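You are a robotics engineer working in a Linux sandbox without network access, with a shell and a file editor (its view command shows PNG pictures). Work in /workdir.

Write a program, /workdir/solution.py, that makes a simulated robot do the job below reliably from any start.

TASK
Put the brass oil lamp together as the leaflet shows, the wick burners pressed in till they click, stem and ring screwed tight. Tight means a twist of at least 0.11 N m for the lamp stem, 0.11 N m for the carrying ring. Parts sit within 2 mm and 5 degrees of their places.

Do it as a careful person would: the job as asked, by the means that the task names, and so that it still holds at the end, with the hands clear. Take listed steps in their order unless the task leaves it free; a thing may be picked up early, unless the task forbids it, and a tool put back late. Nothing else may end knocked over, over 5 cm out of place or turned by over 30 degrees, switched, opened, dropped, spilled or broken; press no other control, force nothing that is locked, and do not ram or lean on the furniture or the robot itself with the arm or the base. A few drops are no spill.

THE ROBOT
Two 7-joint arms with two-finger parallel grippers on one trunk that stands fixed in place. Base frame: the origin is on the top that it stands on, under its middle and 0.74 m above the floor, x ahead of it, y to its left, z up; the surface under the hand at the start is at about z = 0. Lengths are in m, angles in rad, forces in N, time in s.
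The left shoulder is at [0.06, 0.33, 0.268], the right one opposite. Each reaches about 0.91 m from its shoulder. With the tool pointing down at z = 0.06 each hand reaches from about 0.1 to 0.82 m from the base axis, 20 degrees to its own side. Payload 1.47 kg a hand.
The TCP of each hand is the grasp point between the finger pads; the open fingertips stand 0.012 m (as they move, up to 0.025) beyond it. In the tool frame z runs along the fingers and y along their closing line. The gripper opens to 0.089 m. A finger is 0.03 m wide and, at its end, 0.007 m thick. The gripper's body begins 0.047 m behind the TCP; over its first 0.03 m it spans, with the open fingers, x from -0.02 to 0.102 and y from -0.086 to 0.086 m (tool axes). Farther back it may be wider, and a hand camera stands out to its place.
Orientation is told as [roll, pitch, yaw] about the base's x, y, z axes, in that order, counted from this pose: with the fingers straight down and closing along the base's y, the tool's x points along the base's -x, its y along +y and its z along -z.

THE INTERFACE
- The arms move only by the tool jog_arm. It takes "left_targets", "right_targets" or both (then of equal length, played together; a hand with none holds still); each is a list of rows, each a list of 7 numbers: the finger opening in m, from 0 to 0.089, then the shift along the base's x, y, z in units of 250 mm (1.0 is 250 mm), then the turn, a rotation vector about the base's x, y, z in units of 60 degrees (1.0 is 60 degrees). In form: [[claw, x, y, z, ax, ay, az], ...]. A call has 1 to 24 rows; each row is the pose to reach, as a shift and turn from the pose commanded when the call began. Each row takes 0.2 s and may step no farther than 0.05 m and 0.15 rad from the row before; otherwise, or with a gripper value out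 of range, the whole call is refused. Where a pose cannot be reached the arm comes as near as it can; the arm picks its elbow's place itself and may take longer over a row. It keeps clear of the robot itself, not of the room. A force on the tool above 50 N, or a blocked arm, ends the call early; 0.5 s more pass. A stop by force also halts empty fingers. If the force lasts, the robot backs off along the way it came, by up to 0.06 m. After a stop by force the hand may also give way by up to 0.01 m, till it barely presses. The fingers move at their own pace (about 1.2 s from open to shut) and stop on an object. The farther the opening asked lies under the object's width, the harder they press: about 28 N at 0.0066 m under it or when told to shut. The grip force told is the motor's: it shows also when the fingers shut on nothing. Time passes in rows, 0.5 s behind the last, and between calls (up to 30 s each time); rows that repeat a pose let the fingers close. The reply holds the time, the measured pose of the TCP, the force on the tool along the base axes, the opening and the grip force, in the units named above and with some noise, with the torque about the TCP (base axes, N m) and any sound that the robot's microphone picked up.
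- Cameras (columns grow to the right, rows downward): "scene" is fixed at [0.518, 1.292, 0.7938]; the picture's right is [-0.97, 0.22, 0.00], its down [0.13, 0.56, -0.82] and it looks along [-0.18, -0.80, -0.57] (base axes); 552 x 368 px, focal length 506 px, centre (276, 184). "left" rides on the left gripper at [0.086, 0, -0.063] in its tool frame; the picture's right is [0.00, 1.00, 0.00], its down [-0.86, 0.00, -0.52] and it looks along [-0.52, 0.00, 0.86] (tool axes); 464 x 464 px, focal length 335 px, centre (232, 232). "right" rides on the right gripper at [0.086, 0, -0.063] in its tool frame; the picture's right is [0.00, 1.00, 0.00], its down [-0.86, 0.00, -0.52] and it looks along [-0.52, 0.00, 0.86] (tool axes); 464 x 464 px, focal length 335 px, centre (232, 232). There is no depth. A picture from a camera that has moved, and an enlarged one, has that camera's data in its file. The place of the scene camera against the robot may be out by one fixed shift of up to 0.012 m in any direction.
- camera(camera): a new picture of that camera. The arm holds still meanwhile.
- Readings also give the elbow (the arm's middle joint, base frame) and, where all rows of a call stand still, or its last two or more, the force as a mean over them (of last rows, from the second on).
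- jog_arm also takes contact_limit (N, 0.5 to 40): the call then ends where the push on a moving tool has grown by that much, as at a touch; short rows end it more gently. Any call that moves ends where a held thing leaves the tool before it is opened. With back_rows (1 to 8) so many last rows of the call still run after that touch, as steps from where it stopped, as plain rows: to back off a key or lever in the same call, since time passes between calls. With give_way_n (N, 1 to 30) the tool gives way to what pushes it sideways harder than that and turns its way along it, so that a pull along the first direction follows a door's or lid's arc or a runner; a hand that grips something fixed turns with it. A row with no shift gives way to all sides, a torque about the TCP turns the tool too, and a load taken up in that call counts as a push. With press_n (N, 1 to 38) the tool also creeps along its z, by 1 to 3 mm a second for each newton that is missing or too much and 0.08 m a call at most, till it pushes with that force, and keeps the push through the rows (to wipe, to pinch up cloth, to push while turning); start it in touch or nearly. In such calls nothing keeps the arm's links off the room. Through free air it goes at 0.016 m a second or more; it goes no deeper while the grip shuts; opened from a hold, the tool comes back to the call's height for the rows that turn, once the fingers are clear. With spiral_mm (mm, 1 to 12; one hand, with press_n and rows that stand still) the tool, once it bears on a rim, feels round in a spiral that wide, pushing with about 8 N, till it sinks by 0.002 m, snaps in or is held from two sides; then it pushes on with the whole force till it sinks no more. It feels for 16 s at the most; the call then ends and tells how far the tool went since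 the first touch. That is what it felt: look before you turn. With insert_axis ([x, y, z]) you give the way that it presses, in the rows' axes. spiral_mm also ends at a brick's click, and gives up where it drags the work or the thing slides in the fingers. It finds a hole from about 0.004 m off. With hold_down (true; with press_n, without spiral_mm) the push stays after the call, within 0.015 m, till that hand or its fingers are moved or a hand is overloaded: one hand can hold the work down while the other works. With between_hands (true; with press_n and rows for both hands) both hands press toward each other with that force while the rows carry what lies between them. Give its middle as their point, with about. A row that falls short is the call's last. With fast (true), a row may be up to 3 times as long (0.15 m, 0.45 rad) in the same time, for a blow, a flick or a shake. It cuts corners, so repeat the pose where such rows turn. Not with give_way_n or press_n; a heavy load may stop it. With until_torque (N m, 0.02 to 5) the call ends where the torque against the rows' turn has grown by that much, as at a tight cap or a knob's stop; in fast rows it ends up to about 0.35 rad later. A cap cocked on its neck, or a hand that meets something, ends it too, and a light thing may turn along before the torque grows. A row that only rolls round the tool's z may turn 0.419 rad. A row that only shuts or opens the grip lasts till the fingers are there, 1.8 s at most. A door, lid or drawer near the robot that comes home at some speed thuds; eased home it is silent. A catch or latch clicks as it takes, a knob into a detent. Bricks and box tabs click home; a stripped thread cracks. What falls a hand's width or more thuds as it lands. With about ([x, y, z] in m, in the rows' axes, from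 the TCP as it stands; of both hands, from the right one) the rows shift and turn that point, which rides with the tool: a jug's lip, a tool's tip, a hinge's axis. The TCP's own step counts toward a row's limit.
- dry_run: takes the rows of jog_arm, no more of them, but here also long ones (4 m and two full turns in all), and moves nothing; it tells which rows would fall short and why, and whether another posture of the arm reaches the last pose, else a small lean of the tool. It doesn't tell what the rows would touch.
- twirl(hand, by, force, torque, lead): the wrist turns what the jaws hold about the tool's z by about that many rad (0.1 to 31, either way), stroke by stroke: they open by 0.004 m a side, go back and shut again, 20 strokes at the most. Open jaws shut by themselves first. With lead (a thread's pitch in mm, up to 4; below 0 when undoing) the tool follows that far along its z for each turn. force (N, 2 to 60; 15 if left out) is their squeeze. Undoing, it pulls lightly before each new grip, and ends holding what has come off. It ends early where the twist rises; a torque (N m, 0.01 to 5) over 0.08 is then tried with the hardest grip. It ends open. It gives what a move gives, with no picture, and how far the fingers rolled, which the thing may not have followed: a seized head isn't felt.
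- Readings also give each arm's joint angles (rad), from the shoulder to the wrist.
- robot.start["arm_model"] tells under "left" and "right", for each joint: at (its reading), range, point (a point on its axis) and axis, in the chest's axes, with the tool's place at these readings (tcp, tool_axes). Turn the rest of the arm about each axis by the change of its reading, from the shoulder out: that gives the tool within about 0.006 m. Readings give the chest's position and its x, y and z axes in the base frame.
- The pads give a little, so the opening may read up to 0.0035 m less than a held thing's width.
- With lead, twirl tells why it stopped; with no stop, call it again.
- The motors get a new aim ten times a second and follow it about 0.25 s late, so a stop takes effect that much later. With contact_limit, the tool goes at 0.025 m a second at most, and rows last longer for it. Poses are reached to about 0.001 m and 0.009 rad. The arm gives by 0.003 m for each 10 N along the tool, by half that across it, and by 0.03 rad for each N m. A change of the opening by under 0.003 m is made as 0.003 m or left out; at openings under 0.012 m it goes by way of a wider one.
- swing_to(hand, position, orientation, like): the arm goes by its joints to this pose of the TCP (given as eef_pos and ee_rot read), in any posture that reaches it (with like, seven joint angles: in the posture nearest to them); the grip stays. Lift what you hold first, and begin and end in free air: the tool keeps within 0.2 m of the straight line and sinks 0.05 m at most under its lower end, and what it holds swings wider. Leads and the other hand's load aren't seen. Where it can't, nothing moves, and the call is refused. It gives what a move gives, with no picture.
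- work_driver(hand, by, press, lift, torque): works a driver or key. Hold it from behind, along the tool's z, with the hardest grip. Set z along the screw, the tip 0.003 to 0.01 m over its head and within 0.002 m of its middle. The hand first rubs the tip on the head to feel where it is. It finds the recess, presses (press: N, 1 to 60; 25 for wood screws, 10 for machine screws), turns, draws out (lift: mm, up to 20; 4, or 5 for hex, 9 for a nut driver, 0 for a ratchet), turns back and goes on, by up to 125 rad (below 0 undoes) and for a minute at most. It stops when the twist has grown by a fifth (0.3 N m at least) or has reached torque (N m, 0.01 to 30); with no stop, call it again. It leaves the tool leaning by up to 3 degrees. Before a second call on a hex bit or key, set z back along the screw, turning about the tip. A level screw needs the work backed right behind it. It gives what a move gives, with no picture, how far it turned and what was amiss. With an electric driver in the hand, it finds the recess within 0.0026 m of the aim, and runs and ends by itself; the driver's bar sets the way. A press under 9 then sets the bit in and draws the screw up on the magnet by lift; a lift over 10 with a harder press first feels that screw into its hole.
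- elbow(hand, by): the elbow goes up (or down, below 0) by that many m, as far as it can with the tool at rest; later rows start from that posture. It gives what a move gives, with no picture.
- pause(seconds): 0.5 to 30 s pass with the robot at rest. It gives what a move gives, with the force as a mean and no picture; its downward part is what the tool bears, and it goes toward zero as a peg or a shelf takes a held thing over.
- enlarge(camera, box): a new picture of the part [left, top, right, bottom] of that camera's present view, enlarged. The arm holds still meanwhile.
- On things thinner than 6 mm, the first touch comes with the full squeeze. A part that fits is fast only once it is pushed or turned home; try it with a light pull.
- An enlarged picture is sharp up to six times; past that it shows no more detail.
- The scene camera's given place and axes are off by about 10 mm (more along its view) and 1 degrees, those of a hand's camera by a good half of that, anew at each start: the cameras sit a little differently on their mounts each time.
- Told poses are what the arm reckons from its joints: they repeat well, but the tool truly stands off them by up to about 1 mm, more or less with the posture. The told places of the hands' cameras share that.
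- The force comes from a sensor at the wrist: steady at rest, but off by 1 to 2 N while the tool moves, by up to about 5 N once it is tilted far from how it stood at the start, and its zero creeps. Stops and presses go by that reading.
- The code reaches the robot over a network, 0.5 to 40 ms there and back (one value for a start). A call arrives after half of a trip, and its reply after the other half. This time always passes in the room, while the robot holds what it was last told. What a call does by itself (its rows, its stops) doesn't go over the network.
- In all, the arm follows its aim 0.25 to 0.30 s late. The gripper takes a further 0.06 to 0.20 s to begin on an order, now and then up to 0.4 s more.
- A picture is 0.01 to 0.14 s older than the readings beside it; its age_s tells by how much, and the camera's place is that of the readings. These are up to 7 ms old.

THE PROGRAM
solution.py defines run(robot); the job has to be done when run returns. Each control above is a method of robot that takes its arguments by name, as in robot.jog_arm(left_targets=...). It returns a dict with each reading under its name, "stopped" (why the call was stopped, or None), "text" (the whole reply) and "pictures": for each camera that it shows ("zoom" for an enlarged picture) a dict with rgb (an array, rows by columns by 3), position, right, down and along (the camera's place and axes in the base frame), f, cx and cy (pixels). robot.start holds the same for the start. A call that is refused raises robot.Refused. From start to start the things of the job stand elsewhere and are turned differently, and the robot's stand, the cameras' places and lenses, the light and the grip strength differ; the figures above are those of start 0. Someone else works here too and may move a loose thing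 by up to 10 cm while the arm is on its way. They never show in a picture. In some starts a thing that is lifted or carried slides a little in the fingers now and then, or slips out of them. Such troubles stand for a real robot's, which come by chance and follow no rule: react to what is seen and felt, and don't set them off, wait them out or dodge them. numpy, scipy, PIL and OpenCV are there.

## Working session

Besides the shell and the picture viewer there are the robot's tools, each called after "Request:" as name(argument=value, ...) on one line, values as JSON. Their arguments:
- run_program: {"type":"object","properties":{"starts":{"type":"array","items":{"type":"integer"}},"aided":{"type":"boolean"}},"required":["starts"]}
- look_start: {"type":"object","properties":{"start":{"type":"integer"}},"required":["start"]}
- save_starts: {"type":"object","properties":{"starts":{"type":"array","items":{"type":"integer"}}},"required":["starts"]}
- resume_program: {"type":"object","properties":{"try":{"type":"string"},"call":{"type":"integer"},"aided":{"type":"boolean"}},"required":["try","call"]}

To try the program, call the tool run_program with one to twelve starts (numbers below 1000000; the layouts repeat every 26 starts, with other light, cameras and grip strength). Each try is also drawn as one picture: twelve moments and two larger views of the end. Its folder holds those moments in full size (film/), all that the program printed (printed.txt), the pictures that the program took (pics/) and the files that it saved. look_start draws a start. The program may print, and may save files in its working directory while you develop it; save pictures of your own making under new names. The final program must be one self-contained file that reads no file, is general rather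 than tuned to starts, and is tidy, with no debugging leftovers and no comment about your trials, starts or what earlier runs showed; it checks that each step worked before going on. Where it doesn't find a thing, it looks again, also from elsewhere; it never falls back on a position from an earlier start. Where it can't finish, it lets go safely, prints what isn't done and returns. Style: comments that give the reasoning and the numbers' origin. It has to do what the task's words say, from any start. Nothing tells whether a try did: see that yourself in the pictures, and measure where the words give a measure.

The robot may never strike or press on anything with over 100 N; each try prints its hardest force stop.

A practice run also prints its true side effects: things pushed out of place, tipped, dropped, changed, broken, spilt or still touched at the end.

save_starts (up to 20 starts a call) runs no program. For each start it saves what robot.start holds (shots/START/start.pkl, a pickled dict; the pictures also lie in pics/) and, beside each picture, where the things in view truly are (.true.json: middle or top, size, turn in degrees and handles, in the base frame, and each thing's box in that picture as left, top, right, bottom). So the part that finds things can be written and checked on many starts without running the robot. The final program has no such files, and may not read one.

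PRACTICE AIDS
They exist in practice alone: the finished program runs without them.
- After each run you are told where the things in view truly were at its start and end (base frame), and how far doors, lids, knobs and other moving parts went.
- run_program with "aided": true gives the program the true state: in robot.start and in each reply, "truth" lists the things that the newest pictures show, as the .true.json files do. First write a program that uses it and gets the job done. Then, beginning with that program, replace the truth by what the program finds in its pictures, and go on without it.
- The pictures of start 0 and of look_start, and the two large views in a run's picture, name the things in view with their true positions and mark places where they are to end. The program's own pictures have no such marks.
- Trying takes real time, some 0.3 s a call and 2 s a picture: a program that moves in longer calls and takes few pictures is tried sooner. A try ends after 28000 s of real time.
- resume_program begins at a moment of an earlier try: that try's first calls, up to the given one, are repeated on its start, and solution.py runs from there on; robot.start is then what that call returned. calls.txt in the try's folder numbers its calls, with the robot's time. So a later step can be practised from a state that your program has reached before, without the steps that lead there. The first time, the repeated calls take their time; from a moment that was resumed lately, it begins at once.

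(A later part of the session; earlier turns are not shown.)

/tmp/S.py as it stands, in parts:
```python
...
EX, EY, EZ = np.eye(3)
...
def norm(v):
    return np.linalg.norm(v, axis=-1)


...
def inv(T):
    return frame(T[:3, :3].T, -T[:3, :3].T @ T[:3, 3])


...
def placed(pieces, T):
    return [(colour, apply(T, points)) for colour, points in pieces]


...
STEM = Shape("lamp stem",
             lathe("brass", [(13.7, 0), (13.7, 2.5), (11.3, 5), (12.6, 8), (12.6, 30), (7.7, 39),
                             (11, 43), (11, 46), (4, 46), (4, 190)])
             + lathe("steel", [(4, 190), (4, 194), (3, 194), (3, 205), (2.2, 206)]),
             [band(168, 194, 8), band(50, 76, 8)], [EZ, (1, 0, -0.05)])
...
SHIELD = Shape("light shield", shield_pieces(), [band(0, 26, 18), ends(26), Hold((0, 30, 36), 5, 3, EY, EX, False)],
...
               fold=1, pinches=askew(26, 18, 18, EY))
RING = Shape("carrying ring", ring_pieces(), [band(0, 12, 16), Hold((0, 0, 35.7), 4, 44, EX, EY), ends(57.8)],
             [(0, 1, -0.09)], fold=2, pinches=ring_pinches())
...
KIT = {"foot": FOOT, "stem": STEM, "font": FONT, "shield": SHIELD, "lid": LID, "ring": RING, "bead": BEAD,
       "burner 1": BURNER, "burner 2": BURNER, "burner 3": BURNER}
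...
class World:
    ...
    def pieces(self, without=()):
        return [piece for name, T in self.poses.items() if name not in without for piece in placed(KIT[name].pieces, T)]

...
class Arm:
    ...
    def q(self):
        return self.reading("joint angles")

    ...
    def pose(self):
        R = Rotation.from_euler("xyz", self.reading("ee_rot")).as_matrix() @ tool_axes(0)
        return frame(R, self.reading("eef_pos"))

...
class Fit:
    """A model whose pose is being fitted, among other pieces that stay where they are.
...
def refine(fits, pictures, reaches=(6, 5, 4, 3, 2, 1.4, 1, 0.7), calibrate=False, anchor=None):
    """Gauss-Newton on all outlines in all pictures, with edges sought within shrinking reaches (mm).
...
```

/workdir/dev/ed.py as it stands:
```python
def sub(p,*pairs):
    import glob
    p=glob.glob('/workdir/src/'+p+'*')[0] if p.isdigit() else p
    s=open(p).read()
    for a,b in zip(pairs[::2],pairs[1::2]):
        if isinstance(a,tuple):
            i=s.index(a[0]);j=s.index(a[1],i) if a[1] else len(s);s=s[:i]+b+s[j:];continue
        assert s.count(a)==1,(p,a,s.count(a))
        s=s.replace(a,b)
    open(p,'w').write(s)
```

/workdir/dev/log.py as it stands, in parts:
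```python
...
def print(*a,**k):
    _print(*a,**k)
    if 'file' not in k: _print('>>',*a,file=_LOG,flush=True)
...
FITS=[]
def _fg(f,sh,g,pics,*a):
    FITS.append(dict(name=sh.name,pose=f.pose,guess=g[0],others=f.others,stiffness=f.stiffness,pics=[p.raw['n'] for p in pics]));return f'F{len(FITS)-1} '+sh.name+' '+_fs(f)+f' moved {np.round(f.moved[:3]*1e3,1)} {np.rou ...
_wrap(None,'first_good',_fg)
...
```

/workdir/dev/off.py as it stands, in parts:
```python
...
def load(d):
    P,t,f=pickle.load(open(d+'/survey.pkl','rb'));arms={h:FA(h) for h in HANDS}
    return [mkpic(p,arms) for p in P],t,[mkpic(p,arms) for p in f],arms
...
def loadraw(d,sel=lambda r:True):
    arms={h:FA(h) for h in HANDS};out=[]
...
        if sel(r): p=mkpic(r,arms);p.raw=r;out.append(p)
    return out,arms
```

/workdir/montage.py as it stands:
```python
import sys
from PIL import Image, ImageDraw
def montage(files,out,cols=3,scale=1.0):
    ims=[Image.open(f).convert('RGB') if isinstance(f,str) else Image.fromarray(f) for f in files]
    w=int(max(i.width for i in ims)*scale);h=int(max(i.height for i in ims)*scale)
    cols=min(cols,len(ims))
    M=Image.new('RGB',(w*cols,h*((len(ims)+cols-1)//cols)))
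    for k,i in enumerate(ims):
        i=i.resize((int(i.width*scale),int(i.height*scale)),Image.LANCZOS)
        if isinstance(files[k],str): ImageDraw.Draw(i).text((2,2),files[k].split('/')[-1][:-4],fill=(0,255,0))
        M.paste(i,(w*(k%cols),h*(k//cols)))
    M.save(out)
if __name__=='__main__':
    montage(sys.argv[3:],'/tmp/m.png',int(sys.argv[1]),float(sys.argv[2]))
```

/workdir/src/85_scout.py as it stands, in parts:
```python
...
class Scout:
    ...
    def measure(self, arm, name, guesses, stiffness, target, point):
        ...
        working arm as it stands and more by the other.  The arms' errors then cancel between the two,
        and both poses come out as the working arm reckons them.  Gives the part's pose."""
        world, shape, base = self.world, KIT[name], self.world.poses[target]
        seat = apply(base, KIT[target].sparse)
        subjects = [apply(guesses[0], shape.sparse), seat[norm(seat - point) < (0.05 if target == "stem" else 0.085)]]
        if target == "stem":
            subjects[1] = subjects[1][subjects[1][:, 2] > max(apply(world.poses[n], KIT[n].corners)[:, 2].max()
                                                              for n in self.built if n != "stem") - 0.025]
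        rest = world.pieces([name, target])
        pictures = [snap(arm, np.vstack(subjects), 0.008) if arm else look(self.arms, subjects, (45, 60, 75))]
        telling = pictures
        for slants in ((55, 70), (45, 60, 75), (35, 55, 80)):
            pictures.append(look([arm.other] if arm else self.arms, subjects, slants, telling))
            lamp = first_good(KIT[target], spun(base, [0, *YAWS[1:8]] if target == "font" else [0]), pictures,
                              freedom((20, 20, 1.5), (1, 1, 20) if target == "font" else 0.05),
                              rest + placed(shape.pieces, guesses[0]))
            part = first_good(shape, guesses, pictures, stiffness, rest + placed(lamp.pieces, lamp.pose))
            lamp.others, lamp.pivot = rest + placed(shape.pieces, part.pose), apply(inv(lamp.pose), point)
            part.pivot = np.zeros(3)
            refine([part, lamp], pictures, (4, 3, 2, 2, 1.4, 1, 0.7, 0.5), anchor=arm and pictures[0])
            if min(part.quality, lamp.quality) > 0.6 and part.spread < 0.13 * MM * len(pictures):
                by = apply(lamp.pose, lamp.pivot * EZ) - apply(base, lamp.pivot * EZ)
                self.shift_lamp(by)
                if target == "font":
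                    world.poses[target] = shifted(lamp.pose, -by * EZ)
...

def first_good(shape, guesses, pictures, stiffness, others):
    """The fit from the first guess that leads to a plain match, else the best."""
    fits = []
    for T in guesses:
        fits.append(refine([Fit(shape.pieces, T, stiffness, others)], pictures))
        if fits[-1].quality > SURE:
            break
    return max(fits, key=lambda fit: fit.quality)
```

View /tmp/m.png

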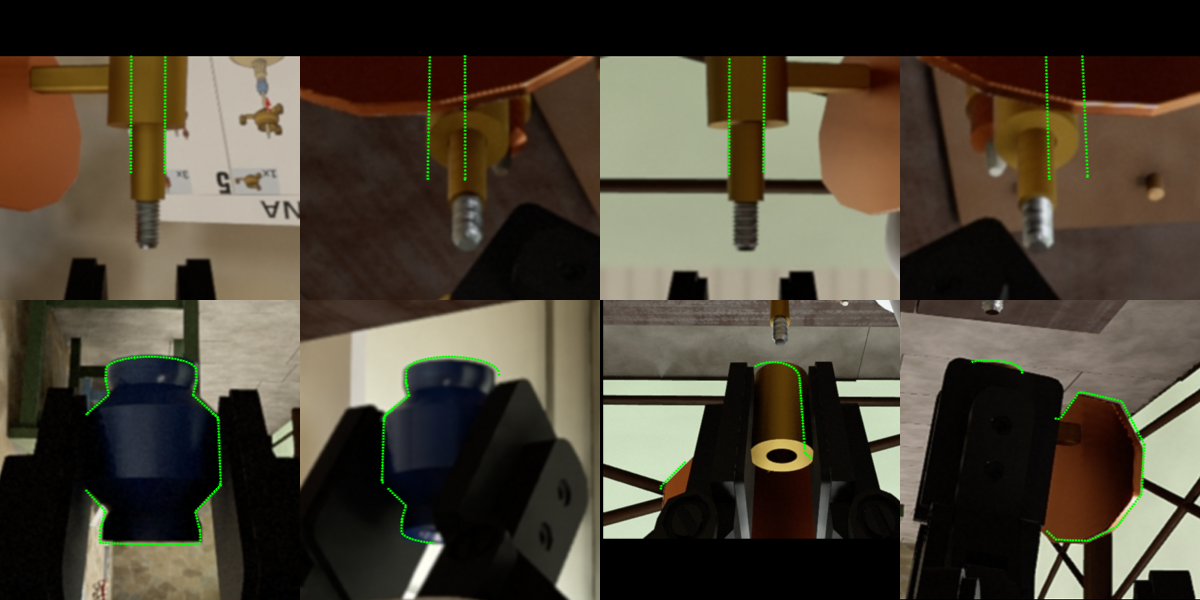

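```bash
cd /workdir && sed -n 1,154p src/20_parts.py; sed -n '/    def outline/,/^def freedom/p' src/60_picture.py; cat dev/off.py
```

```text
# ---------------------------------------------------------------- the kit
# Sizes in mm, measured from enlarged side and top views.  Each part's origin is the
# middle of its lower end on the lamp, with z up the stem.

def lathe(colour, profile, at=(0, 0), sides=48):
    """A turned shape from (radius, height) pairs, as convex slices."""
    a = np.arange(sides) * 2 * np.pi / sides
    rings = [np.c_[at[0] + r * np.cos(a), at[1] + r * np.sin(a), np.full(sides, z)] for r, z in profile]
    return slices(colour, rings)


def pipe(colour, path, radius, normal):
    """A round bar along a path that lies in the plane with the given normal."""
    path = np.array(path, float)
    a = np.arange(16)[:, None] * np.pi / 8
    across = unit(np.cross(np.gradient(path, axis=0), normal))
    return slices(colour, [p + radius * (np.cos(a) * normal + np.sin(a) * c) for p, c in zip(path, across)])


def slices(colour, rings):
    return [(colour, np.vstack(pair) * MM) for pair in zip(rings, rings[1:])]


def skin(piece, step=1.5 * MM):
    """Points all over a slice: its wall and its two ends."""
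    a, b = np.split(piece, 2)
    shares = np.linspace(0, 1, int(max(norm(a[1] - a[0]), norm(b[1] - b[0])) / step) + 2)
    a, b = (np.vstack([r + s * (np.roll(r, 1, 0) - r) for s in shares]) for r in (a, b))
    return np.vstack([np.linspace(p, q, int(norm(p - q).max() / step) + 2).reshape(-1, 3)
                      for p, q in ((a, b), (a, a.mean(0)), (b, b.mean(0)))])


def placed(pieces, T):
    return [(colour, apply(T, points)) for colour, points in pieces]


class Hold:
    """Where the fingers may take a part: they close along the y of these axes and touch it on a
    line along their z.  A round hold may be taken from all sides.  Where the part turns between
    the closing fingers, they come as near as least."""

    def __init__(self, centre, length, width, closing=EY, line=EZ, is_round=True, least=None):
        self.centre, self.length, self.width = np.array(centre) * MM, length * MM, width * MM
        self.least = (least or width) * MM
        self.axes = np.c_[np.cross(closing, line), closing, line]
        self.sides = np.arange(0, 360, 15 if is_round else 180)


def band(low, high, width):
    return Hold(EZ * (low + high) / 2, high - low, width)


def ends(height):
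    return Hold(EZ * height / 2, 4, height, EZ, EY, False)


def level_hold(centre, width, up, angle, least=None):
    """On a part that lies with its axis level: the fingers close at that angle to the axis."""
    closing = rot(up * angle * DEG) @ EZ
    return Hold(centre, 6, width, closing, np.cross(up, closing), False, least)


def askew(height, width, end_width, up):
    """Slanted holds on a lying round part."""
    return [level_hold(EZ * height / 2, max(width + 3, height * np.cos(a * DEG) + end_width * np.sin(a * DEG)), up, side * a, width)
            for a in (22, 45, 68) for side in (-1, 1)]


class Shape:
    """holds: the best first.  pinches: rougher ones, good only for getting it out of a corner.
    rests: directions of the part that point up when it lies on a flat top, the handiest first.
    fold: it looks the same after 1/fold of a turn about z (0: after any turn)."""

    def __init__(self, name, pieces, holds, rests, fold=0, pinches=()):
        self.name, self.pieces, self.holds, self.fold, self.pinches = name, pieces, holds, fold, pinches
        self.rests = unit(np.array(rests, float))
        self.corners = np.vstack([points for _, points in pieces])
        self.cloud = thinned(np.vstack([skin(points) for _, points in pieces]), 1.5 * MM)
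        self.sparse = thinned(self.cloud, 4 * MM)
        self.height = self.corners[:, 2].max()
        self.middle = EZ * self.height / 2
        self.reach = norm(self.corners - self.middle).max()

    def rest_of(self, T):
        """Which of the rests this pose is nearest to."""
        spins = np.arange(0, 360, 360 / (self.fold or 24)) * DEG
        return (self.rests @ rot(spins[:, None] * EZ) @ T[2, :3]).max(0).argmax()


CUP_RADIUS, CUP_TOP, SHANK = 55 * MM, 38 * MM, 11 * MM
CUPS = [CUP_RADIUS * level(a * DEG) + CUP_TOP * EZ for a in (270, 30, 150)]


def font_pieces():
    pieces = lathe("brass", [(9.3, 0), (9.3, 3.2), (19.4, 7), (26.2, 14), (29.1, 23), (28.2, 30.7), (23, 40), (23, 50)])
    for cup in CUPS:
        out = level(heading(cup))
        pieces += lathe("brass", [(5, 15), (8.6, 21), (8.6, 38)], cup[:2] / MM, 24)
        pieces += pipe("brass", [r * out + z * EZ for r, z in ((24, 19), (38, 17), (48, 18.7), (55, 19.8))],
                       5.6, np.cross(EZ, out))
    return pieces


def shield_pieces():
    half = np.array([(0, 2.3), (19.9, 10.3), (30.7, 25), (28.8, 38), (16, 44.9), (0, 47)])
    x, z = np.vstack([half, half[-2:0:-1] * [-1, 1]]).T
    plate = [np.c_[x, np.full(len(x), y), z] for y in (28.7, 31.4)]
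    strut = [np.array([(-3, y, 12.5), (3, y, 12.5), (3, y, 17.6), (-3, y, 17.6)]) for y in (8, 29)]
    return slices("copper", plate) + slices("brass", strut) + lathe("brass", [(9, 0), (9, 26)])


def ring_pieces():
    a = np.arange(25) * np.pi / 12
    return (lathe("brass", [(8, 0), (8, 12), (5, 16)])
            + pipe("brass", np.c_[18.1 * np.sin(a), 0 * a, 35.7 - 18.1 * np.cos(a)], 4, EY))


def ring_pinches():
    """Across the loop, and on its wire with a corner of the pads."""
    return ([level_hold(35.7 * EZ, 44, EY, a) for a in (-68, -45, 45, 68)]
            + [level_hold(35.7 * EZ + rot(EY * a * DEG) @ EZ * 16.6, 11, EY, a, 8) for a in range(-120, 121, 30)])


# The foot's lowest 7 mm are a dark pad, so its brass is modelled as undercut.
FOOT = Shape("lamp foot",
             lathe("brass", [(1, 0), (65, 6.8), (58, 12.5), (40, 16), (24, 24), (14, 33), (15.2, 40)])
             + lathe("steel", [(4, 40), (4, 51), (3, 52)]),
             [], [EZ])
STEM = Shape("lamp stem",
             lathe("brass", [(13.7, 0), (13.7, 2.5), (11.3, 5), (12.6, 8), (12.6, 30), (7.7, 39),
                             (11, 43), (11, 46), (4, 46), (4, 190)])
             + lathe("steel", [(4, 190), (4, 194), (3, 194), (3, 205), (2.2, 206)]),
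             [band(168, 194, 8), band(50, 76, 8)], [EZ, (1, 0, -0.05)])
BEAD = Shape("glazed bead",
             lathe("blue", [(9, 0), (9, 2.1), (8.2, 5.3), (13, 10), (13, 22), (8.2, 26.7), (9, 29.9), (9, 32)]),
             [band(10, 22, 26), ends(32)], [EZ, EX], pinches=askew(32, 26, 18, EX))
FONT = Shape("oil font", font_pieces(), [band(19, 31, 58), band(40, 50, 46)], [EZ, (0, -0.56, 0.83), -EY, -EZ], fold=3)
BURNER = Shape("wick burner",
               lathe("copper", [(2.9, 0), (4, 1), (4, 11), (7, 11), (7, 22), (3.7, 24)])
               + lathe("pale", [(2.8, 24), (3, 30), (1.6, 33)]),
               [band(11, 22, 14), ends(33)], [EX], pinches=askew(33, 14, 7, EX))
LID = Shape("font lid",
            lathe("brass", [(19, 0), (19, 6), (24.1, 6), (24.1, 7.5), (8, 17), (8, 30)]),
            [band(18, 30, 16), band(5, 8.5, 48)], [EZ, (0.82, 0, -0.57), -EZ])
SHIELD = Shape("light shield", shield_pieces(), [band(0, 26, 18), ends(26), Hold((0, 30, 36), 5, 3, EY, EX, False)],
               [-EY, (0, -0.09, 1), (0.82, 0.57, 0), (-0.82, 0.57, 0), (0, 0.49, -0.87)],
               fold=1, pinches=askew(26, 18, 18, EY))
RING = Shape("carrying ring", ring_pieces(), [band(0, 12, 16), Hold((0, 0, 35.7), 4, 44, EX, EY), ends(57.8)],
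             [(0, 1, -0.09)], fold=2, pinches=ring_pinches())

# Everything on the table, the most conspicuous first.
KIT = {"foot": FOOT, "stem": STEM, "font": FONT, "shield": SHIELD, "lid": LID, "ring": RING, "bead": BEAD,
       "burner 1": BURNER, "burner 2": BURNER, "burner 3": BURNER}

    def outline(self, pieces, T, others=()):
        """Points on the model's outline: place in space, outward normal in the picture, colour.
        Left out are those that the other pieces hide, or back with the same colour."""
        uvs, worlds = self.project_pieces(pieces, T)
        low = np.maximum(np.min([uv.min(0) for uv in uvs], 0), 0) - 3
        span = (np.minimum(np.max([uv.max(0) for uv in uvs], 0), self.cover.shape[::-1]) + 3 - low).max()
        scale = 400 / max(span, 10)
        canvas = np.zeros((400, 400), np.uint8)
        points, normals, colours = [], [], []
        for (colour, _), uv, world in zip(pieces, uvs, worlds):
            uv = (uv - low) * scale
            fill_hull(canvas, uv, 255)
            ring = cv2.convexHull(uv.astype(np.float32), returnPoints=False)[:, 0]
            ring = np.r_[ring, ring[0]]
            sides = np.diff(uv[ring], axis=0)
            along = np.r_[0, np.cumsum(norm(sides))]
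            where = np.interp(np.arange(2, along[-1], max(6, scale, along[-1] / 400)), along, np.arange(len(ring)))
            side, share = where.astype(int), (where % 1)[:, None]
            points.append(world[ring[side]] + share * (world[ring[side + 1]] - world[ring[side]]))
            normals.append(unit(sides[side][:, ::-1] * [1, -1]))
            colours += [colour] * len(side)
        points, normals, colours = np.vstack(points), np.vstack(normals), np.array(colours, str)
        at, depth = self.project(points)
        beside = (at - low) * scale + 2.5 * normals
        # Steel mirrors its surroundings and has no colour to go by.
        keep = (sample(canvas, beside, 255) == 0) & self.sees(points) & (colours != "steel")
        if others:
            for (colour, _), uv, world in zip(others, *self.project_pieces(others, np.eye(4))):
                uv = (uv - low) * scale
                if (uv.max(0) > 0).all() and (uv.min(0) < 400).all():
                    canvas[:] = 0
                    fill_hull(canvas, uv, 255)
                    behind = (colours != colour) & (self.project(world.mean(0))[1] > depth + 0.008)
                    keep &= behind | (sample(canvas, beside) == 0)
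        return points[keep], normals[keep], colours[keep]

    def edges(self, pieces, T, reach, others=()):
        """Looks across the outline, within reach, for the place where each colour ends.
        Gives the points, their outward directions in space, the offsets (m) and how plain each is."""
        points, normals, colours = self.outline(pieces, T, others)
        if not len(points):
            return points, points, np.zeros(0), np.zeros(0)
        uv, depth = self.project(points)
        span = max(reach * self.f / np.median(depth), 2.0)
        step = max(span / 14, 0.7)
        n = int(span / step) + 5
        offsets = np.arange(-n, n + 1) * step
        lines = uv[:, None] + offsets[:, None] * normals[:, None]
        coloured = np.zeros(lines.shape[:2])
        for colour in set(colours) - {"pale"}:
            coloured[colours == colour] = sample(self.maps[colour], lines[colours == colour]) / 255
        across = np.array([1, 1, 1, 1, 0, -1, -1, -1, -1]) / 4
        rgb = sample(self.rgb, lines)
        # A sharp step in brightness counts for a little where the colour tells nothing: before a background
        # of like colour, in deep shade, and on the wick, which is darker than a window and lighter than the table.
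        likely = np.maximum(np.maximum(coloured, (colours == "pale")[:, None]), ramp(-rgb.max(2), -70, -45))
        contrast = norm(ndimage.correlate1d(np.log(rgb + 12), across, axis=1))
        faint = 0.35 * ndimage.correlate1d(likely, across.clip(0), axis=1) * ramp(contrast, 0.2, 0.45)
        fall = np.maximum(ndimage.correlate1d(coloured, across, axis=1), faint)
        slope = norm(np.gradient(rgb, axis=1))
        free = ndimage.minimum_filter1d(sample(self.cover, np.round(lines)), 5, axis=1) > depth[:, None] - 0.004
        merit = fall * np.sqrt(slope) * free * np.exp(-0.7 * (offsets / span) ** 2)
        k, rows = merit[:, 4:-4].argmax(1) + 4, np.arange(len(uv))
        plain = ramp((fall * free)[rows, k], 0.15, 0.5)
        k += slope[rows[:, None], k[:, None] + [-1, 0, 1]].argmax(1) - 1
        a, b, c = (slope[rows, k + i] for i in (-1, 0, 1))
        pixels = offsets[k] + step * np.clip(0.5 * (a - c) / np.minimum(a - 2 * b + c, -1e-6), -0.6, 0.6)
        local = np.c_[normals, -((uv - self.centre) * normals).sum(1) / self.f]
        found = points, local @ self.camera[:3, :3].T, pixels * depth / self.f, plain
        lit = rgb[:, n - 4:n + 5].max((1, 2)) > 30       # a shaded edge before a black finger tells nothing
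        return [column[free[:, n] & (lit | (plain > 0.5))] for column in found]


# ---------------------------------------------------------------- fitting models to pictures

def freedom(shift, turn, axes=np.eye(3)):
import glob,pickle,sys,time,types
sys.path.insert(0,'/workdir')
from montage import montage
exec(''.join(open(f).read() for f in sorted(glob.glob('/workdir/src/*.py'))))
np.set_printoptions(precision=2,suppress=True,linewidth=200)
class FA:
    world=World([np.array([.06,.33,0]),np.array([.06,-.33,0])])
    def __init__(s,h): s.hand=h;s.mount=np.zeros(6);s.white=np.ones(3,np.float32);s.other=types.SimpleNamespace(body=lambda:s._b[len(POST)+len(ARM_BALLS):],pose=frame(p=(0,0,5)),width=0.05)
    def body(s): return s._b[len(POST):]
def mkpic(p,arms):
    a=arms[p['hand']];a.pose=p['tool'];a.width=p['opening'];a._b=p['robot_balls'];T=p['told']
    if 'opose' in p: a.other.pose=p['opose'];a.other.width=p['owidth'];a.mount=p['mount'];a.white=p['white']
    r=Picture(dict(rgb=p['rgb'],f=p['f'],cx=p['centre'][0]+.5,cy=p['centre'][1]+.5,right=T[:3,0],down=T[:3,1],along=T[:3,2],position=T[:3,3]),a)
    if 'opose' not in p:
        for b in a._b[len(POST)+2*len(ARM_BALLS):]: r.block(b[:3]+0.9*b[3]*unit(grid(*[(-1,-.3,.3,1)]*3)))
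    return r
def load(d):
    P,t,f=pickle.load(open(d+'/survey.pkl','rb'));arms={h:FA(h) for h in HANDS}
    return [mkpic(p,arms) for p in P],t,[mkpic(p,arms) for p in f],arms
def overlay(p,pieces,T,size=300,pad=1.25):
    pts,n,c=p.outline(pieces,T)
    uv=p.project(apply(T,np.vstack([x for _,x in pieces])))[0].clip(0,464);m=(uv.max(0)+uv.min(0))/2;s=size/max((uv.max(0)-uv.min(0)).max()*pad,10)
    im=cv2.warpAffine(p.rgb,np.array([[s,0,size/2-m[0]*s],[0,s,size/2-m[1]*s]]),(size,size),flags=cv2.INTER_CUBIC).clip(0,255).astype('u1')
    for u in (p.project(pts)[0]-m)*s+size/2: cv2.circle(im,tuple(np.round(u*16).astype(int)),10,(0,255,0),-1,cv2.LINE_AA,4)
    return im
def loadraw(d,sel=lambda r:True):
    arms={h:FA(h) for h in HANDS};out=[]
    for r in [r for f in sorted(__import__('glob').glob(d+'/raw*.pkl')) for r in pickle.load(open(f,'rb'))]:
        if sel(r): p=mkpic(r,arms);p.raw=r;out.append(p)
    return out,arms
```

```bash
cd /workdir && cat > ctx.sh <<'E'
#!/bin/bash
# ctx.sh RUN PATTERN BEFORE [AFTER] [nth]
f=/workdir/runs/$1/log.txt; n=$(grep -n "$2" $f | sed -n "${5:-1}p" | cut -d: -f1)
sed -n "$((n-$3)),$((n+${4:-0}))p" $f | grep -v "enlarge\|pause" | sed -e 's/ jog_arm//; s/contact_limit/cl/; s/\[ \+/[/g; s/ \+/ /g; s/ \]/]/g; s/\[-\?0\. -\?0\. -\?0\.\]/0/g; s/\/[0-9]* \([lr]\) / \1 /; s/stopped in row \([0-9]*\) ([a-z]* hand): /STOP\1 /; s/:: first_good//; s/ M \[[^]]*\]//; s/; the comm.*//; s/REFUSED.*moved/REFUSED/' | cut -c1-150
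E
chmod +x ctx.sh; ./ctx.sh 043_start163 "did not go in" 22; echo; ./ctx.sh 043_start166 "stem: the left arm was" 12 3; echo; ./ctx.sh 043_start161 "closed to 4" 16 5
```

```text
#222 t350 r swing_to -> [62.9 -47.7 260.] F [-0.3 0.1 -0.1] w89.0/0N dq0.01
#223 t352 r swing_to -> [273.7 -225.6 378.1] F [-0.2 0.1 0.2] w89.0/0N dq0.03
#224 t353 r swing_to -> [208.6 -543.6 407.7] F [-0.5 0.1 -0.1] w89.0/0N dq0.04
#225 t354 l 1x w0.016 [-0. -1.1 -7.9] [-2.3 0.2 -0.] cl=4 -> [227.8 218.9 289.8] F [-0.8 0.2 -0.2] w25.6/24N
#227 t355 l 1x w0.016 [-0. -0.7 -7.3] [0.4 0.1 -0.3] cl=4 -> [227.7 218.2 282.4] F [-0.6 0.4 -0.5] w25.6/23N
#228 t359 l 20x w0.016 [-0. -0. -19.9] 0 cl=3 -> [227.5 218.5 267.8] F [-0.5 1.1 0.6] w25.6/24N STOP18 CONTACT
#229 t360 l 1x w0.016 [0.3 -0.3 2.5] [-0.1 -0.1 -0.2] cl=4 -> [228.3 218. 270.8] F [-0.5 1. -0.5] w25.6/24N
#230 t361 l 1x w0.016 [-0.3 0.1 -0.] 0 -> [227.6 218. 270.7] F [0.3 1.8 -0.4] w25.6/24N
#231 t362 l 9x w0.016 [-0. -0. -8.2] 0 cl=3 -> [227.7 218. 268.2] F [-0.8 0.8 0.6] w25.6/23N STOP5 CONTACT
#232 t363 l 1x w0.016 [0.6 0.8 2.5] [-0.2 -0.1 0.2] cl=4 -> [228.5 218.8 270.3] F [-0.4 0.7 -0.6] w25.6/23N
#233 t365 l 8x w0.016 [-0. -0. -7.8] 0 cl=3 -> [228.2 218.8 267.4] F [-0.9 0.8 0.3] w25.6/24N STOP6 CONTACT
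#234 t366 l 1x w0.016 [-1. -0.1 2.5] [-0.2 -0.1 0.2] cl=4 -> [227.1 218.6 270.2] F [-0.6 1. -0.8] w25.6/24N
#235 t367 l 8x w0.016 [-0. -0. -7.7] 0 cl=3 -> [227.5 218.5 268.] F [-0.4 1.3 0.9] w25.6/23N STOP5 CONTACT
#236 t368 l 1x w0.016 [-0.2 -0.9 2.5] [0.3 0.2 -0.3] cl=4 -> [227.2 218. 269.3] F [0.5 2.7 -1.2] w25.6/24N
#237 t368 l 1x w0.016 [0. -0.2 0.] 0 -> [227.2 218. 269.3] F [0.6 2.8 -1.2] w25.6/23N
#238 t369 l 1x w0.016 [0. -0.2 0.] 0 -> [227.2 217.9 269.4] F [0.8 3.8 -1.9] w25.6/24N
#239 t370 l 7x w0.016 [-0. -0. -6.9] 0 cl=3 -> [227.6 218. 269.] F [-0.5 1.7 -0.4] w25.6/23N STOP3 CONTACT
#240 t371 l 1x w0.016 [0.8 -0.3 2.5] [-0.2 -0.1 0.2] cl=4 -> [227.9 218.1 271.6] F [-1. 3.1 -1.7] w25.6/23N
#241 t372 l 1x w0.016 [0.2 -0.2 -0.] 0 -> [227.9 218.1 271.6] F [-1.1 3.2 -1.6] w25.6/24N
#242 t373 l 1x w0.016 [0.2 -0.2 -0.] 0 -> [227.9 218.1 271.7] F [-1.1 3.2 -1.5] w25.6/23N
#243 t374 l 1x w0.016 [0.2 -0.2 -0.] 0 -> [228.2 217.5 271.7] F [-2.2 3.9 -1.6] w25.6/24N
#244 t375 l 10x w0.016 [-0. -0. -9.2] 0 cl=3 -> [227.8 217.7 271.2] F [-0.5 4.3 -1.5] w25.6/23N STOP3 CONTACT
>> bead: the glazed bead did not go in

#82 t143 l 2x w0.000 [-0. 0. 20.] 0 cl=15 -> [309.8 184.9 220.2] F [-0.3 0. 0.2] w8.0/0N
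#83 t145 l 5x w0.000 [0. 0. 60.] 0 -> [309.2 185.5 279.7] F [-0.1 0.1 -1.8] w8.0/28N
#84 t146 l swing_to -> [354.2 -76.5 277.8] F [-0.3 0.5 -1.6] w8.0/28N dq0.07
#85 t148 l 1x w0.000 [0.6 1.5 -18.3] [0.1 0.1 0.1] cl=6 -> [355.2 -73.4 259.2] F [-0.1 -0.1 -1.5] w8.0/28N
#87 t150 r swing_to -> [318.6 -280.7 271.2] F [0.6 -1.9 -0.7] w88.8/0N dq0.04
  F0 lamp foot q0.98 [388 343] [355.1 -74.8 0.4] lean0.1 yaw0.1 moved [0.2 0.2 0.4] 0 [0s]
  F1 lamp stem q0.79 [46 98] [355.8 -73.8 60.8] lean0.3 yaw104.8 moved [0. 0. -1.9] [-0.2 -0.2 -0.3] [1s]
 :: measure [355.7 -73.7 60.1] lean0.3 yaw103.7 lamp [355.2 -74.8 -0.] lean0.1 yaw0.1 [2s]
#89 t152 l 1x w0.000 [0. -1.6 0.7] [0.2 0.2 0.1] cl=4 -> [355.3 -74.8 259.8] F [0. 0.3 -1.5] w8.0/28N
#91 t153 l 1x w0.000 [0. -0.3 -6.7] [-0.3 -0.2 0.1] cl=4 -> [354.8 -74.9 255.3] F [-0.3 1. -1.8] w8.0/28N STOP1 CONTACT
>> stem: the left arm was stopped: STOP1 the force on the tool changed by as much as was asked
#92 t154 l 3x w0.000 [0. 0. 30.] 0 -> [355.6 -75.3 285.9] F [0. 0.4 -1.8] w8.0/27N
CHECKPOINT freed 92
#93 t159 l swing_to -> [355. -74.6 287.3] F [-0.1 0.1 -1.7] w8.0/28N dq0.13

#65 t120 r swing_to -> [261.3 289.2 263.1] F [0.1 0. 0.5] w88.7/0N dq0.01
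#66 t123 r swing_to -> [335.9 101.1 119.7] F [0.5 0.1 0.4] w88.7/0N dq0.06
 :: recognise burner 2 q0.96 [183 176] [330.6 156.3 7.] lean90.0 yaw-2.0 [0s]
 :: plan burner 2 c1.1 r w14/14 pitch -0>0 roll -0 [0. 22.] [1s]
#68 t127 r 2x w0.024 0 0 -> [336.6 101.3 119.7] F [0.6 0.1 0.3] w23.6/0N
#69 t130 r swing_to -> [261.2 289.8 263.9] F [0. 0.3 -0.1] w23.6/0N dq0.10
#70 t132 r swing_to -> [347.3 155.5 98.4] F [-0.1 0.5 0.5] w23.6/0N dq0.07
#71 t133 r 1x w0.024 [-0.2 0.4 -13.4] [0.2 -0.1 -0.1] -> [347.8 156.5 85.6] F [0.5 0.8 -0.1] w23.6/0N
#73 t134 r 2x w0.024 [-0.4 -0.6 -21.6] [-0.3 0.1 0.] cl=6 -> [346.4 155.4 63.5] F [0.1 0.4 0.] w23.6/0N
#76 t137 r 6x w0.024 [-0. -0. -28.8] 0 cl=4 -> [346.3 155.6 35.1] F [0.4 0.7 0.5] w23.6/0N
#77 t138 r 5x w0.024 [-0. -0. -6.1] 0 cl=4 -> [346.5 155.7 29.1] F [0.4 0.3 0.] w23.6/0N
#79 t141 r 2x w0.004 0 0 -> [346.4 155.7 29.3] F [0.3 0.3 -0.3] w3.6/0N
>> burner 2: the fingers closed to 4 mm on the wick burner
#80 t143 r 7x w0.004 [-0.4 0.3 80.] 0 -> [346.1 156.3 109.2] F [0.6 0.5 -0.3] w3.6/0N
CHECKPOINT freed 80
 :: plan burner 2 NONE [0s]
 :: plan burner 2 NONE [0s]
 :: plan burner 2 NONE [0s]
```

```bash
cd /workdir && cat > /tmp/d.py <<'E'
import re,glob,collections
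import numpy as np
D=collections.defaultdict(list)
for f in sorted(glob.glob('runs/04[1-3]*/log.txt')):
    L=[l for l in open(f) if 'first_good' in l or ':: measure' in l]
    for a,b,c in zip(L,L[1:],L[2:]):
        if ':: measure' in c and 'first_good' in a:
            ma=re.search(r'F\d+ ([a-z ]+) q(\S+) \[([^]]*)\]',a);mb=re.search(r'F\d+ ([a-z ]+) q(\S+) \[([^]]*)\]',b)
            s=sorted([0,0]+list(map(int,ma[3].split())))[-2];t=sorted([0,0]+list(map(int,mb[3].split())))[-2]
            D[ma[1],mb[1]].append((s,t))
for k,v in D.items():
    v=np.array(v);print(k,len(v),'lamp',np.sort(v[:,0])[:10],'part',np.sort(v[:,1])[:8])
E
python3 /tmp/d.py; ./ctx.sh 043_start175 "font: the right arm was" 8 14; echo; ./ctx.sh 043_start164 "shield: the right arm was" 8 10
```

```text
('lamp foot', 'lamp stem') 97 lamp [ 14 166 176 183 184 185 186 186 188 189] part [43 44 44 44 46 46 46 46]
('lamp stem', 'glazed bead') 49 lamp [43 49 50 56 66 71 71 73 74 74] part [ 54  81  83  85  87  93 101 111]
('lamp stem', 'oil font') 48 lamp [22 22 24 26 26 27 27 27 28 28] part [131 134 138 140 142 144 145 151]
('oil font', 'wick burner') 209 lamp [ 88  92  96 105 111 117 120 121 124 125] part [34 36 46 49 62 64 67 67]
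('lamp stem', 'font lid') 44 lamp [ 0 13 15 15 17 18 19 21 21 22] part [ 96  97 112 116 125 133 135 136]
('font lid', 'oil font') 59 lamp [84 88 92 94 94 94 95 95 95 97] part [138 142 144 145 145 146 147 147]
('lamp stem', 'light shield') 23 lamp [31 32 33 41 42 42 49 49 51 55] part [32 45 64 64 65 68 72 84]
('font lid', 'light shield') 38 lamp [27 61 72 72 75 77 80 81 84 84] part [139 140 150 158 159 162 164 165]
('lamp stem', 'carrying ring') 23 lamp [ 0  0  0  1  3  4 11 11 12 13] part [64 72 73 74 76 76 77 78]
('font lid', 'carrying ring') 38 lamp [82 84 85 87 89 89 89 92 93 93] part [141 150 177 177 185 187 190 191]
#257 t406 r 6x w0.068 [-0.2 -0.3 -29.8] 0 cl=4 -> [298.9 54.7 41.6] F [0.3 0.1 0.4] w67.9/0N
#258 t407 r 4x w0.068 [-0. -0.1 -5.6] 0 cl=4 -> [299. 55.1 35.4] F [0.4 0. 0.] w67.9/0N
#260 t409 r 2x w0.048 0 0 -> [299. 55. 35.5] F [0.2 -0.1 0.5] w58.1/26N
#261 t411 r 2x w0.048 [0.2 0.2 20.] 0 cl=15 -> [299.5 54.7 55.6] F [0.5 0. -2.5] w58.1/26N
#262 t413 r 6x w0.048 [0. 0. 70.] 0 -> [299. 54.7 125.3] F [0.4 -0.1 -2.7] w58.1/26N
#263 t414 r swing_to -> [350.2 155. 345.6] F [-1.5 2. 2.] w48.0/0N dq0.21 heard: thud stopped (right hand): the held thing left the tool
>> font: the right arm was stopped: stopped (right hand): the held thing left the tool
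CHECKPOINT freed 263
#264 t416 l swing_to -> [484.4 149.7 235.8] F [0.5 -0.5 -0.1] w33.1/0N dq0.06
#266 t418 r swing_to -> [389.6 36.9 236.5] F [-0.4 0.3 0.3] w48.0/0N dq0.16
#268 t421 r swing_to -> [306.3 123.1 187.] F [-0.1 -0.1 0.] w48.0/0N dq0.03
#270 t424 r swing_to -> [352.1 45.5 163.7] F [-0.5 0.1 0.2] w48.0/0N dq0.22
 :: recognise font q0.98 [375 228] [331.8 141.5 -0.] lean0.0 yaw109.5 [0s]
 :: plan font c1.2 l w58/58 pitch 30>30 roll 0 [8. 15.] [3s]
#272 t429 l 2x w0.068 0 0 -> [484.6 150.1 235.9] F [0.4 -0.4 -0.1] w68.3/0N
#273 t431 r swing_to -> [243.9 -146.2 408.2] F [0.2 0.2 0.3] w48.0/0N dq0.01
#274 t435 l swing_to -> [329.2 127.5 104.3] F [0.2 -0.2 0.5] w68.3/0N dq0.01

#604 t916 l 4x w0.028 [0. -0. -5.9] 0 cl=4 -> [136.9 -71. 48.2] F [1. -0.3 -0.5] w28.1/0N
#606 t919 l 2x w0.008 0 0 -> [136.9 -71. 48.3] F [1.1 -0.3 -0.3] w17.9/25N
#607 t920 l 2x w0.008 [-0. 0. 20.] 0 cl=15 -> [137.2 -70.3 67.7] F [1.2 0. -1.2] w17.9/26N
#608 t922 l 6x w0.008 [0. 0. 70.] 0 -> [136.9 -70.9 137.8] F [1.2 0. -0.4] w8.0/0N STOP6 the held thing left the tool
>> shield: the light shield slipped out of the fingers
CHECKPOINT freed 608
#609 t923 r swing_to -> [364.1 -91.2 338.8] F [0.4 -0.7 -0.1] w23.2/0N dq0.53 stopped (left hand): the held thing left the tool
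>> shield: the right arm was stopped: stopped (left hand): the held thing left the tool
CHECKPOINT freed 609
#610 t925 l swing_to -> [329.8 35.1 302.] F [0.7 0.7 -0.5] w8.0/0N dq0.04
#612 t928 r swing_to -> [459.2 -77.2 258.2] F [0.3 -0.5 -0.4] w23.2/0N dq0.02
  F42 font lid q0.94 [143 123] [354. -34.9 162.9] lean0.0 yaw121.6 moved [-1.2 -0.4 0.9] 0 [0s]
  F43 oil font q0.92 [200 175] [353.3 -34.6 118.] lean0.2 yaw29.5 moved [-1.6 -0.4 0.5] [0.1 -0.1 -0.] [0s]
 :: measure [353.3 -34.6 117.4] lean0.2 yaw29.5 lamp [353.6 -35. 162.] lean0.0 yaw121.6 [1s]
 :: inspect -0.6 mm high [1s]
#614 t930 l swing_to -> [189.7 43.4 235.8] F [-0.1 0.6 0.] w8.0/0N dq0.02
```

```bash
cd /workdir && cat > dev/ringfit.py <<'E'
exec(open('/workdir/dev/off.py').read())
import os
for d in sorted(glob.glob('/workdir/runs/04[1-3]*')):
    if not os.path.exists(d+'/raw0.pkl'): continue
    F=pickle.load(open(d+'/fits.pkl','rb'))
    for i,(a,b) in enumerate(zip(F,F[1:])):
        if a['name']=='lamp stem' and b['name']=='carrying ring':
            P,_=loadraw(d,lambda r:r['n'] in a['pics']);out=[]
            ref=[f for f in F[i:] if f['name']=='font lid'];ref=ref[0]['pose'][:2,3]
            base=a['guess'].copy();sh=np.r_[ref-base[:2,3],0];base[:2,3]=ref
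            rest=[(c,p+sh) for c,p in a['others'][:-len(RING.pieces)]]
            isl=[norm(p.mean(0)-np.r_[ref,0.205])<3e-3 for c,p in rest]
            for comp in (0,1):
                model=STEM.pieces+placed([p for p,s in zip(rest,isl) if s and comp],inv(base));r=[p for p,s in zip(rest,isl) if not(s and comp)]
                lamp=refine([Fit(model,base,a['stiffness'],r+placed(RING.pieces,b['guess']))],P)
                part=refine([Fit(RING.pieces,b['pose'],b['stiffness'],r+placed(model,lamp.pose))],P)
                lamp.others,lamp.pivot,part.pivot=r+placed(RING.pieces,part.pose),0.206*EZ,np.zeros(3)
                refine([part,lamp],P,(4,3,2,2,1.4,1,.7,.5),anchor=P[0])
                out.append(f"q{lamp.quality:.2f} {np.array(list(lamp.support.values()))} {(lamp.pose[:2,3]-ref)*1e3} rel{(part.pose-lamp.pose)[:2,3]*1e3} s{part.spread*1e3:.2f}")
            print(d[-3:],i,' | '.join(out))
E
export OMP_NUM_THREADS=1 OPENBLAS_NUM_THREADS=1; python3 dev/ringfit.py | sed 's/\[ \+/[/g; s/ \+/ /g'
```

```text
132 66 q0.98 [25 15] [0.48 0.68] rel[0.87 -0.4 ] s0.08 | q0.99 [73 77] [-0.17 -0.17] rel[0.88 -0.04] s0.09
145 50 q1.00 [26 14] [-0.16 0.81] rel[-0. 0.4] s0.08 | q0.97 [82 73] [0.11 0.72] rel[-0.16 0.06] s0.08
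157 46 q1.00 [23] [-1.01 1.22] rel[0.86 -0.67] s2.06 | q0.99 [76] [0.17 0.85] rel[-0.32 -0.32] s1.15
157 48 q1.00 [26 21] [0.36 0.69] rel[-0.6 -0.17] s0.18 | q0.99 [77 64] [0.31 0.74] rel[-0.56 -0.23] s0.18
159 56 q0.95 [20 20] [-0.8 1.49] rel[-0.57 -0.48] s0.10 | q0.99 [47 92] [-0.72 1.24] rel[-0.62 -0.29] s0.10
161 50 q1.00 [25] [2.69 -3.24] rel[-2.02 3.01] s2.21 | q1.00 [83] [1.44 -2.17] rel[-0.76 1.91] s1.41
161 52 q1.00 [27 28] [-1.05 -0.22] rel[1.65 -0.01] s0.20 | q0.99 [82 81] [-0.98 -0.15] rel[1.58 -0.13] s0.20
163 48 q1.00 [15] [-0.04 -2.5 ] rel[-0.85 0.01] s1.56 | q1.00 [53] [-0.23 -2.37] rel[-0.69 -0.17] s0.91
163 50 q1.00 [14 19] [0.33 -0.91] rel[-1.19 -1.7 ] s0.08 | q1.00 [53 60] [0.14 -0.89] rel[-1.02 -1.75] s0.07
164 50 q0.68 [25 3] [-2.85 1.44] rel[4.91 -2.3 ] s0.16 | q0.98 [75 75] [0.7 -0.57] rel[1.13 -0.19] s0.08
164 52 q1.00 [28 12] [0.63 -0.61] rel[-3.83 1.37] s0.08 | q0.99 [79 81] [0.11 -0.32] rel[-3.92 1.71] s0.07
165 48 q0.62 [13 28] [-12.98 3.01] rel[11.32 -1.53] s0.11 | q0.98 [52 71] [-2.4 1.34] rel[0.67 0.23] s0.08
165 50 q0.57 [4 27 12] [-0.5 6.97] rel[-0.98 -5.74] s0.08 | q0.98 [52 70 77] [-2.32 1.3 ] rel[0.52 0.2 ] s0.07
165 52 q1.00 [14 26 30] [-1.62 0.86] rel[0.28 0.25] s0.06 | q0.99 [54 70 77 83] [-2.2 1.24] rel[0.46 0.13] s0.06
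166 58 q0.96 [25 20] [-2.05 0.47] rel[1.77 0.72] s0.09 | q1.00 [73 85] [-1.72 0.35] rel[1.52 0.82] s0.09
169 56 q1.00 [20] [-0.19 1.07] rel[0. -1.04] s2.04 | q1.00 [40] [0.08 0.84] rel[-0.26 -0.8 ] s1.35
169 58 q1.00 [20 16] [0.23 0.71] rel[-0.44 -0.64] s0.20 | q1.00 [39 76] [0.31 0.59] rel[-0.54 -0.51] s0.19
173 56 q1.00 [27 24] [-0.34 0.21] rel[-1.04 1.37] s0.08 | q0.90 [58 84] [0.14 -0.1 ] rel[-1.22 1.34] s0.08
175 52 q0.76 [30 11] [2.24 -6.49] rel[-2.27 5.43] s0.11 | q1.00 [82 49] [0.96 -1.54] rel[-1.07 0.61] s0.12
175 54 q0.69 [27 2] [0.65 -1.13] rel[1.06 -4.39] s0.14 | q0.99 [81 48] [-0.75 0.34] rel[2.95 -6.4 ] s0.13
175 56 q0.73 [28 2] [0.36 -1.1 ] rel[-1.9 2.64] s0.15 | q0.99 [78 50] [-0.77 0.02] rel[-0.09 0.71] s0.14
175 58 q0.96 [26 18] [0.24 -0.61] rel[1.16 -0.32] s0.10 | q0.99 [88 76] [0.39 -0.62] rel[1.3 -0.25] s0.10
```

```bash
cd /workdir && cat > /tmp/e.py <<'E'
exec(open('dev/ed.py').read())
sub('85','''        rest = world.pieces([name, target])
        pictures = [snap''','''        model, rest = KIT[target].pieces, world.pieces([name, target])
        if target == "stem" and "shield" in self.built:
            # Its sleeve would be mistaken for the little that is left of the stem, so the two are fitted as one.
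            *wing, sleeve = placed(SHIELD.pieces, world.poses["shield"])
            model, rest = model + placed([sleeve], inv(base)), world.pieces([name, target, "shield"]) + wing
        pictures = [snap''',
'lamp = first_good(KIT[target], spun','lamp = first_good(model, spun',
'part = first_good(shape, guesses','part = first_good(shape.pieces, guesses',
'def first_good(shape, guesses','def first_good(pieces, guesses',
'fits.append(refine([Fit(shape.pieces, T, stiffness, others)], pictures))','fits.append(refine([Fit(pieces, T, stiffness, others)], pictures))')
sub('dev/log.py','''def _fg(f,sh,g,pics,*a):
''','''def _fg(f,pc,g,pics,*a):
    sh=[s for s in KIT.values() if s.pieces[0] is pc[0]][0]
''')
E
python3 /tmp/e.py; ./ctx.sh 043_start163 "no place to look" 10 3; echo; ./ctx.sh 043_start166 "cannot go there" 14 2; grep -c REFUSED runs/043*/log.txt | tr '\n' ' '; grep -h "leant\|touch\|knock" runs/043*/log.txt | cut -c1-200 | head
```

```text
#343 t533 r 1x w0.004 [0. 0.1 -7.] [0.1 -0.1 0.1] cl=4 -> [245.8 160.3 186.7] F [-0.5 0.3 0.7] w14.1/24N
#344 t536 r 14x w0.004 [-0. -0. -13.5] 0 cl=3 -> [246.3 160.3 173.7] F [-0.4 0.4 2.9] w14.1/24N
#345 t537 r 2x w0.021 0 0 -> [246.4 160.4 172.5] F [-0.4 -0.1 0.9] w20.8/0N
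#346 t539 r 4x w0.021 [24.7 -14. 28.2] 0 -> [271.3 145.7 201.2] F [-0.5 0.2 0.5] w20.8/0N
#347 t540 r 2x w0.000 0 0 -> [270.9 146. 201.4] F [-0.4 0.3 0.5] w0.0/22N
#348 t542 l swing_to -> [-137.5 320.8 163.9] F [-1.5 0. 0.1] w65.3/0N dq0.03
#349 t545 l swing_to -> [59.4 590.3 407.] F [-0.8 0. 0.] w65.3/0N dq0.06
#350 t546 r swing_to -> [295.8 190. 421.1] F [-0.4 0.2 0.7] w0.0/23N dq0.02
#351 t548 r swing_to -> [227.6 171.6 257.3] F [0. -0.2 0.] w0.0/23N dq0.01
>> burner 1: there is no place to look from
#353 t566 r 2x w0.010 0 0 -> [227.8 171.5 257.2] F [-0.3 -0.1 0.] w9.9/0N
CHECKPOINT freed 353
#354 t568 r swing_to -> [180.7 126.1 265.9] F [0.1 0. 0.] w9.9/0N dq0.02

#485 t734 l 2x w0.024 0 0 -> [101.4 -138.5 119.2] F [-0.1 0.8 0.5] w23.7/0N
#486 t738 r swing_to -> [-88.9 -543. 408.] F [0.4 0.1 0.1] w20.0/0N dq0.12
#487 t742 l swing_to -> [57.3 -165.8 111.8] F [-0.2 0.3 0.3] w23.7/0N dq0.01
#488 t743 l swing_to -> [44.1 -155.5 98.2] F [-0.1 0.2 0.4] w23.7/0N dq0.01
#489 t744 l 1x w0.024 [-0.3 1.5 -14.] [0.1 -0.1 0.1] -> [44.4 -154.4 84.2] F [-0.2 0.2 0.5] w23.7/0N
#491 t745 l 2x w0.024 [-0.4 0. -21.] [0.1 -0.1 0.1] cl=6 -> [42.8 -154.2 62.8] F [-0.8 0.5 1.] w23.7/0N
#494 t748 l 6x w0.024 [0. 0. -29.] 0 cl=4 -> [43.1 -153.7 34.1] F [-0.3 0.2 0.3] w23.7/0N
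#495 t750 l 4x w0.024 [0. 0. -5.9] 0 cl=4 -> [43.7 -154.1 27.8] F [-0.1 0.3 0.3] w23.7/0N
#497 t752 l 2x w0.004 0 0 -> [43.7 -154. 28.] F [-0.1 0.3 0.4] w14.0/26N
#498 t753 l 2x w0.004 [-0. -0. 20.] 0 cl=15 -> [43.6 -153.7 48.7] F [0. 0.3 -0.2] w14.0/27N
#499 t755 l 5x w0.004 [0. 0. 60.] 0 -> [43.5 -153.3 108.2] F [-0.2 0.1 0.1] w14.0/27N
>> burner 3: the left arm cannot go there
CHECKPOINT freed 499
#500 t759 l swing_to -> [-9.4 -106.1 220.1] F [0. 0.1 0.] w13.6/25N dq0.01
runs/043_start157/log.txt:7 runs/043_start159/log.txt:1 runs/043_start161/log.txt:1 runs/043_start163/log.txt:2 runs/043_start164/log.txt:3 runs/043_start165/log.txt:6 runs/043_start166/log.txt:2 runs/043_start169/log.txt:3 runs/043_start173/log.txt:5 runs/043_start175/log.txt:6 
```

```bash
cd /workdir && cat dev/corner.py; cat dev/gremlin.py
```

```text
# corner.py NAME N [seed]: part put close to a base/post/board; plan_taking result
exec(open('/workdir/dev/fake.py').read().split("if __name__")[0])
name=sys.argv[1];rng=np.random.default_rng(int(sys.argv[3]) if sys.argv[3:] else 0);sh=KIT[name];out=[]
for k in range(int(sys.argv[2])):
    if k%6==0: s=rng.integers(26);job=setup(s);w=job.world;others=cKDTree(np.vstack([w.furniture[w.furniture[:,2]<.05]]+[apply(T,KIT[n].sparse) for n,T in w.poses.items() if n!=name])[:,:2])
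    while True:
        T=shifted(turned(next(resting_poses(sh,sh.rests[:1])),EZ*rng.random()*7,np.zeros(3)),np.r_[rng.uniform(0,.7),rng.uniform(-.45,.6),0]);P=apply(T,sh.sparse);d,i=others.query(P[:,:2])
        if 0.003<d.min()<0.018 and on_plan(w.top,P).min()>0 and min(norm(T[:3,3]-b) for b in w.bases)<.65 and (k%2 or min(norm(T[:3,3]-b) for b in w.bases)<.13): break
    w.poses[name]=T;t0=time.time();plan,direct=job.plan_taking(name);m=apply(T,sh.middle)
    o=f"{plan.cost:.1f}{'d' if direct else 'p' if plan.hold in sh.pinches else 's'}" if plan else 'NONE'
    out.append(o+(f"(L{s} {m[0]:.3f},{m[1]:.3f} r{min(norm((m-b)[:2]) for b in w.bases)*1e3:.0f} gap{d.min()*1e3:.0f})" if not plan or plan.cost>7 else ''))
_print(name,*out)
# practice only: lets parts fall once, to exercise the recovery
_pick0=Job.pick;_fell=set()
def _gpick(self,name,plan):
    arm=_pick0(self,name,plan)
    rng=np.random.default_rng(int(abs(arm.q).sum()*1e4))
    if name not in _fell and name not in('burner 2','burner 3'):
        _fell.add(name)
        if name not in('stem','bead'):
            arm.jog(rng.uniform(0.03,.09)*EZ,contact_limit=5)
            for _ in range(20):
                v=arm.pose[:3,1]*rng.uniform(-1.5,1.5)+np.r_[rng.normal(0,.4,2),0]
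                q,good=arm.follow(arm.q[None],[turned(arm.pose,v*s,arm.pose[:3,3])[None] for s in np.linspace(.1,1,10)])
                if norm(v)>.6 and good[0] and arm.clearance(q[0]).min()>.02 and arm.kin.strain(q[0]).max()<1:
                    arm.jog(turn=v);break
        dbg('GREMLIN',name,_ps(arm.pose@arm.load.grip))
        a=arm.asked;arm.grip(min(.089,arm.width+.03));arm.grip(a);self.check_load(arm)
    return arm
Job.pick=_gpick
ATTEMPTS=6;Job.persist=lambda s,n,st,a=6:_lmount(s,n,st,a)
```

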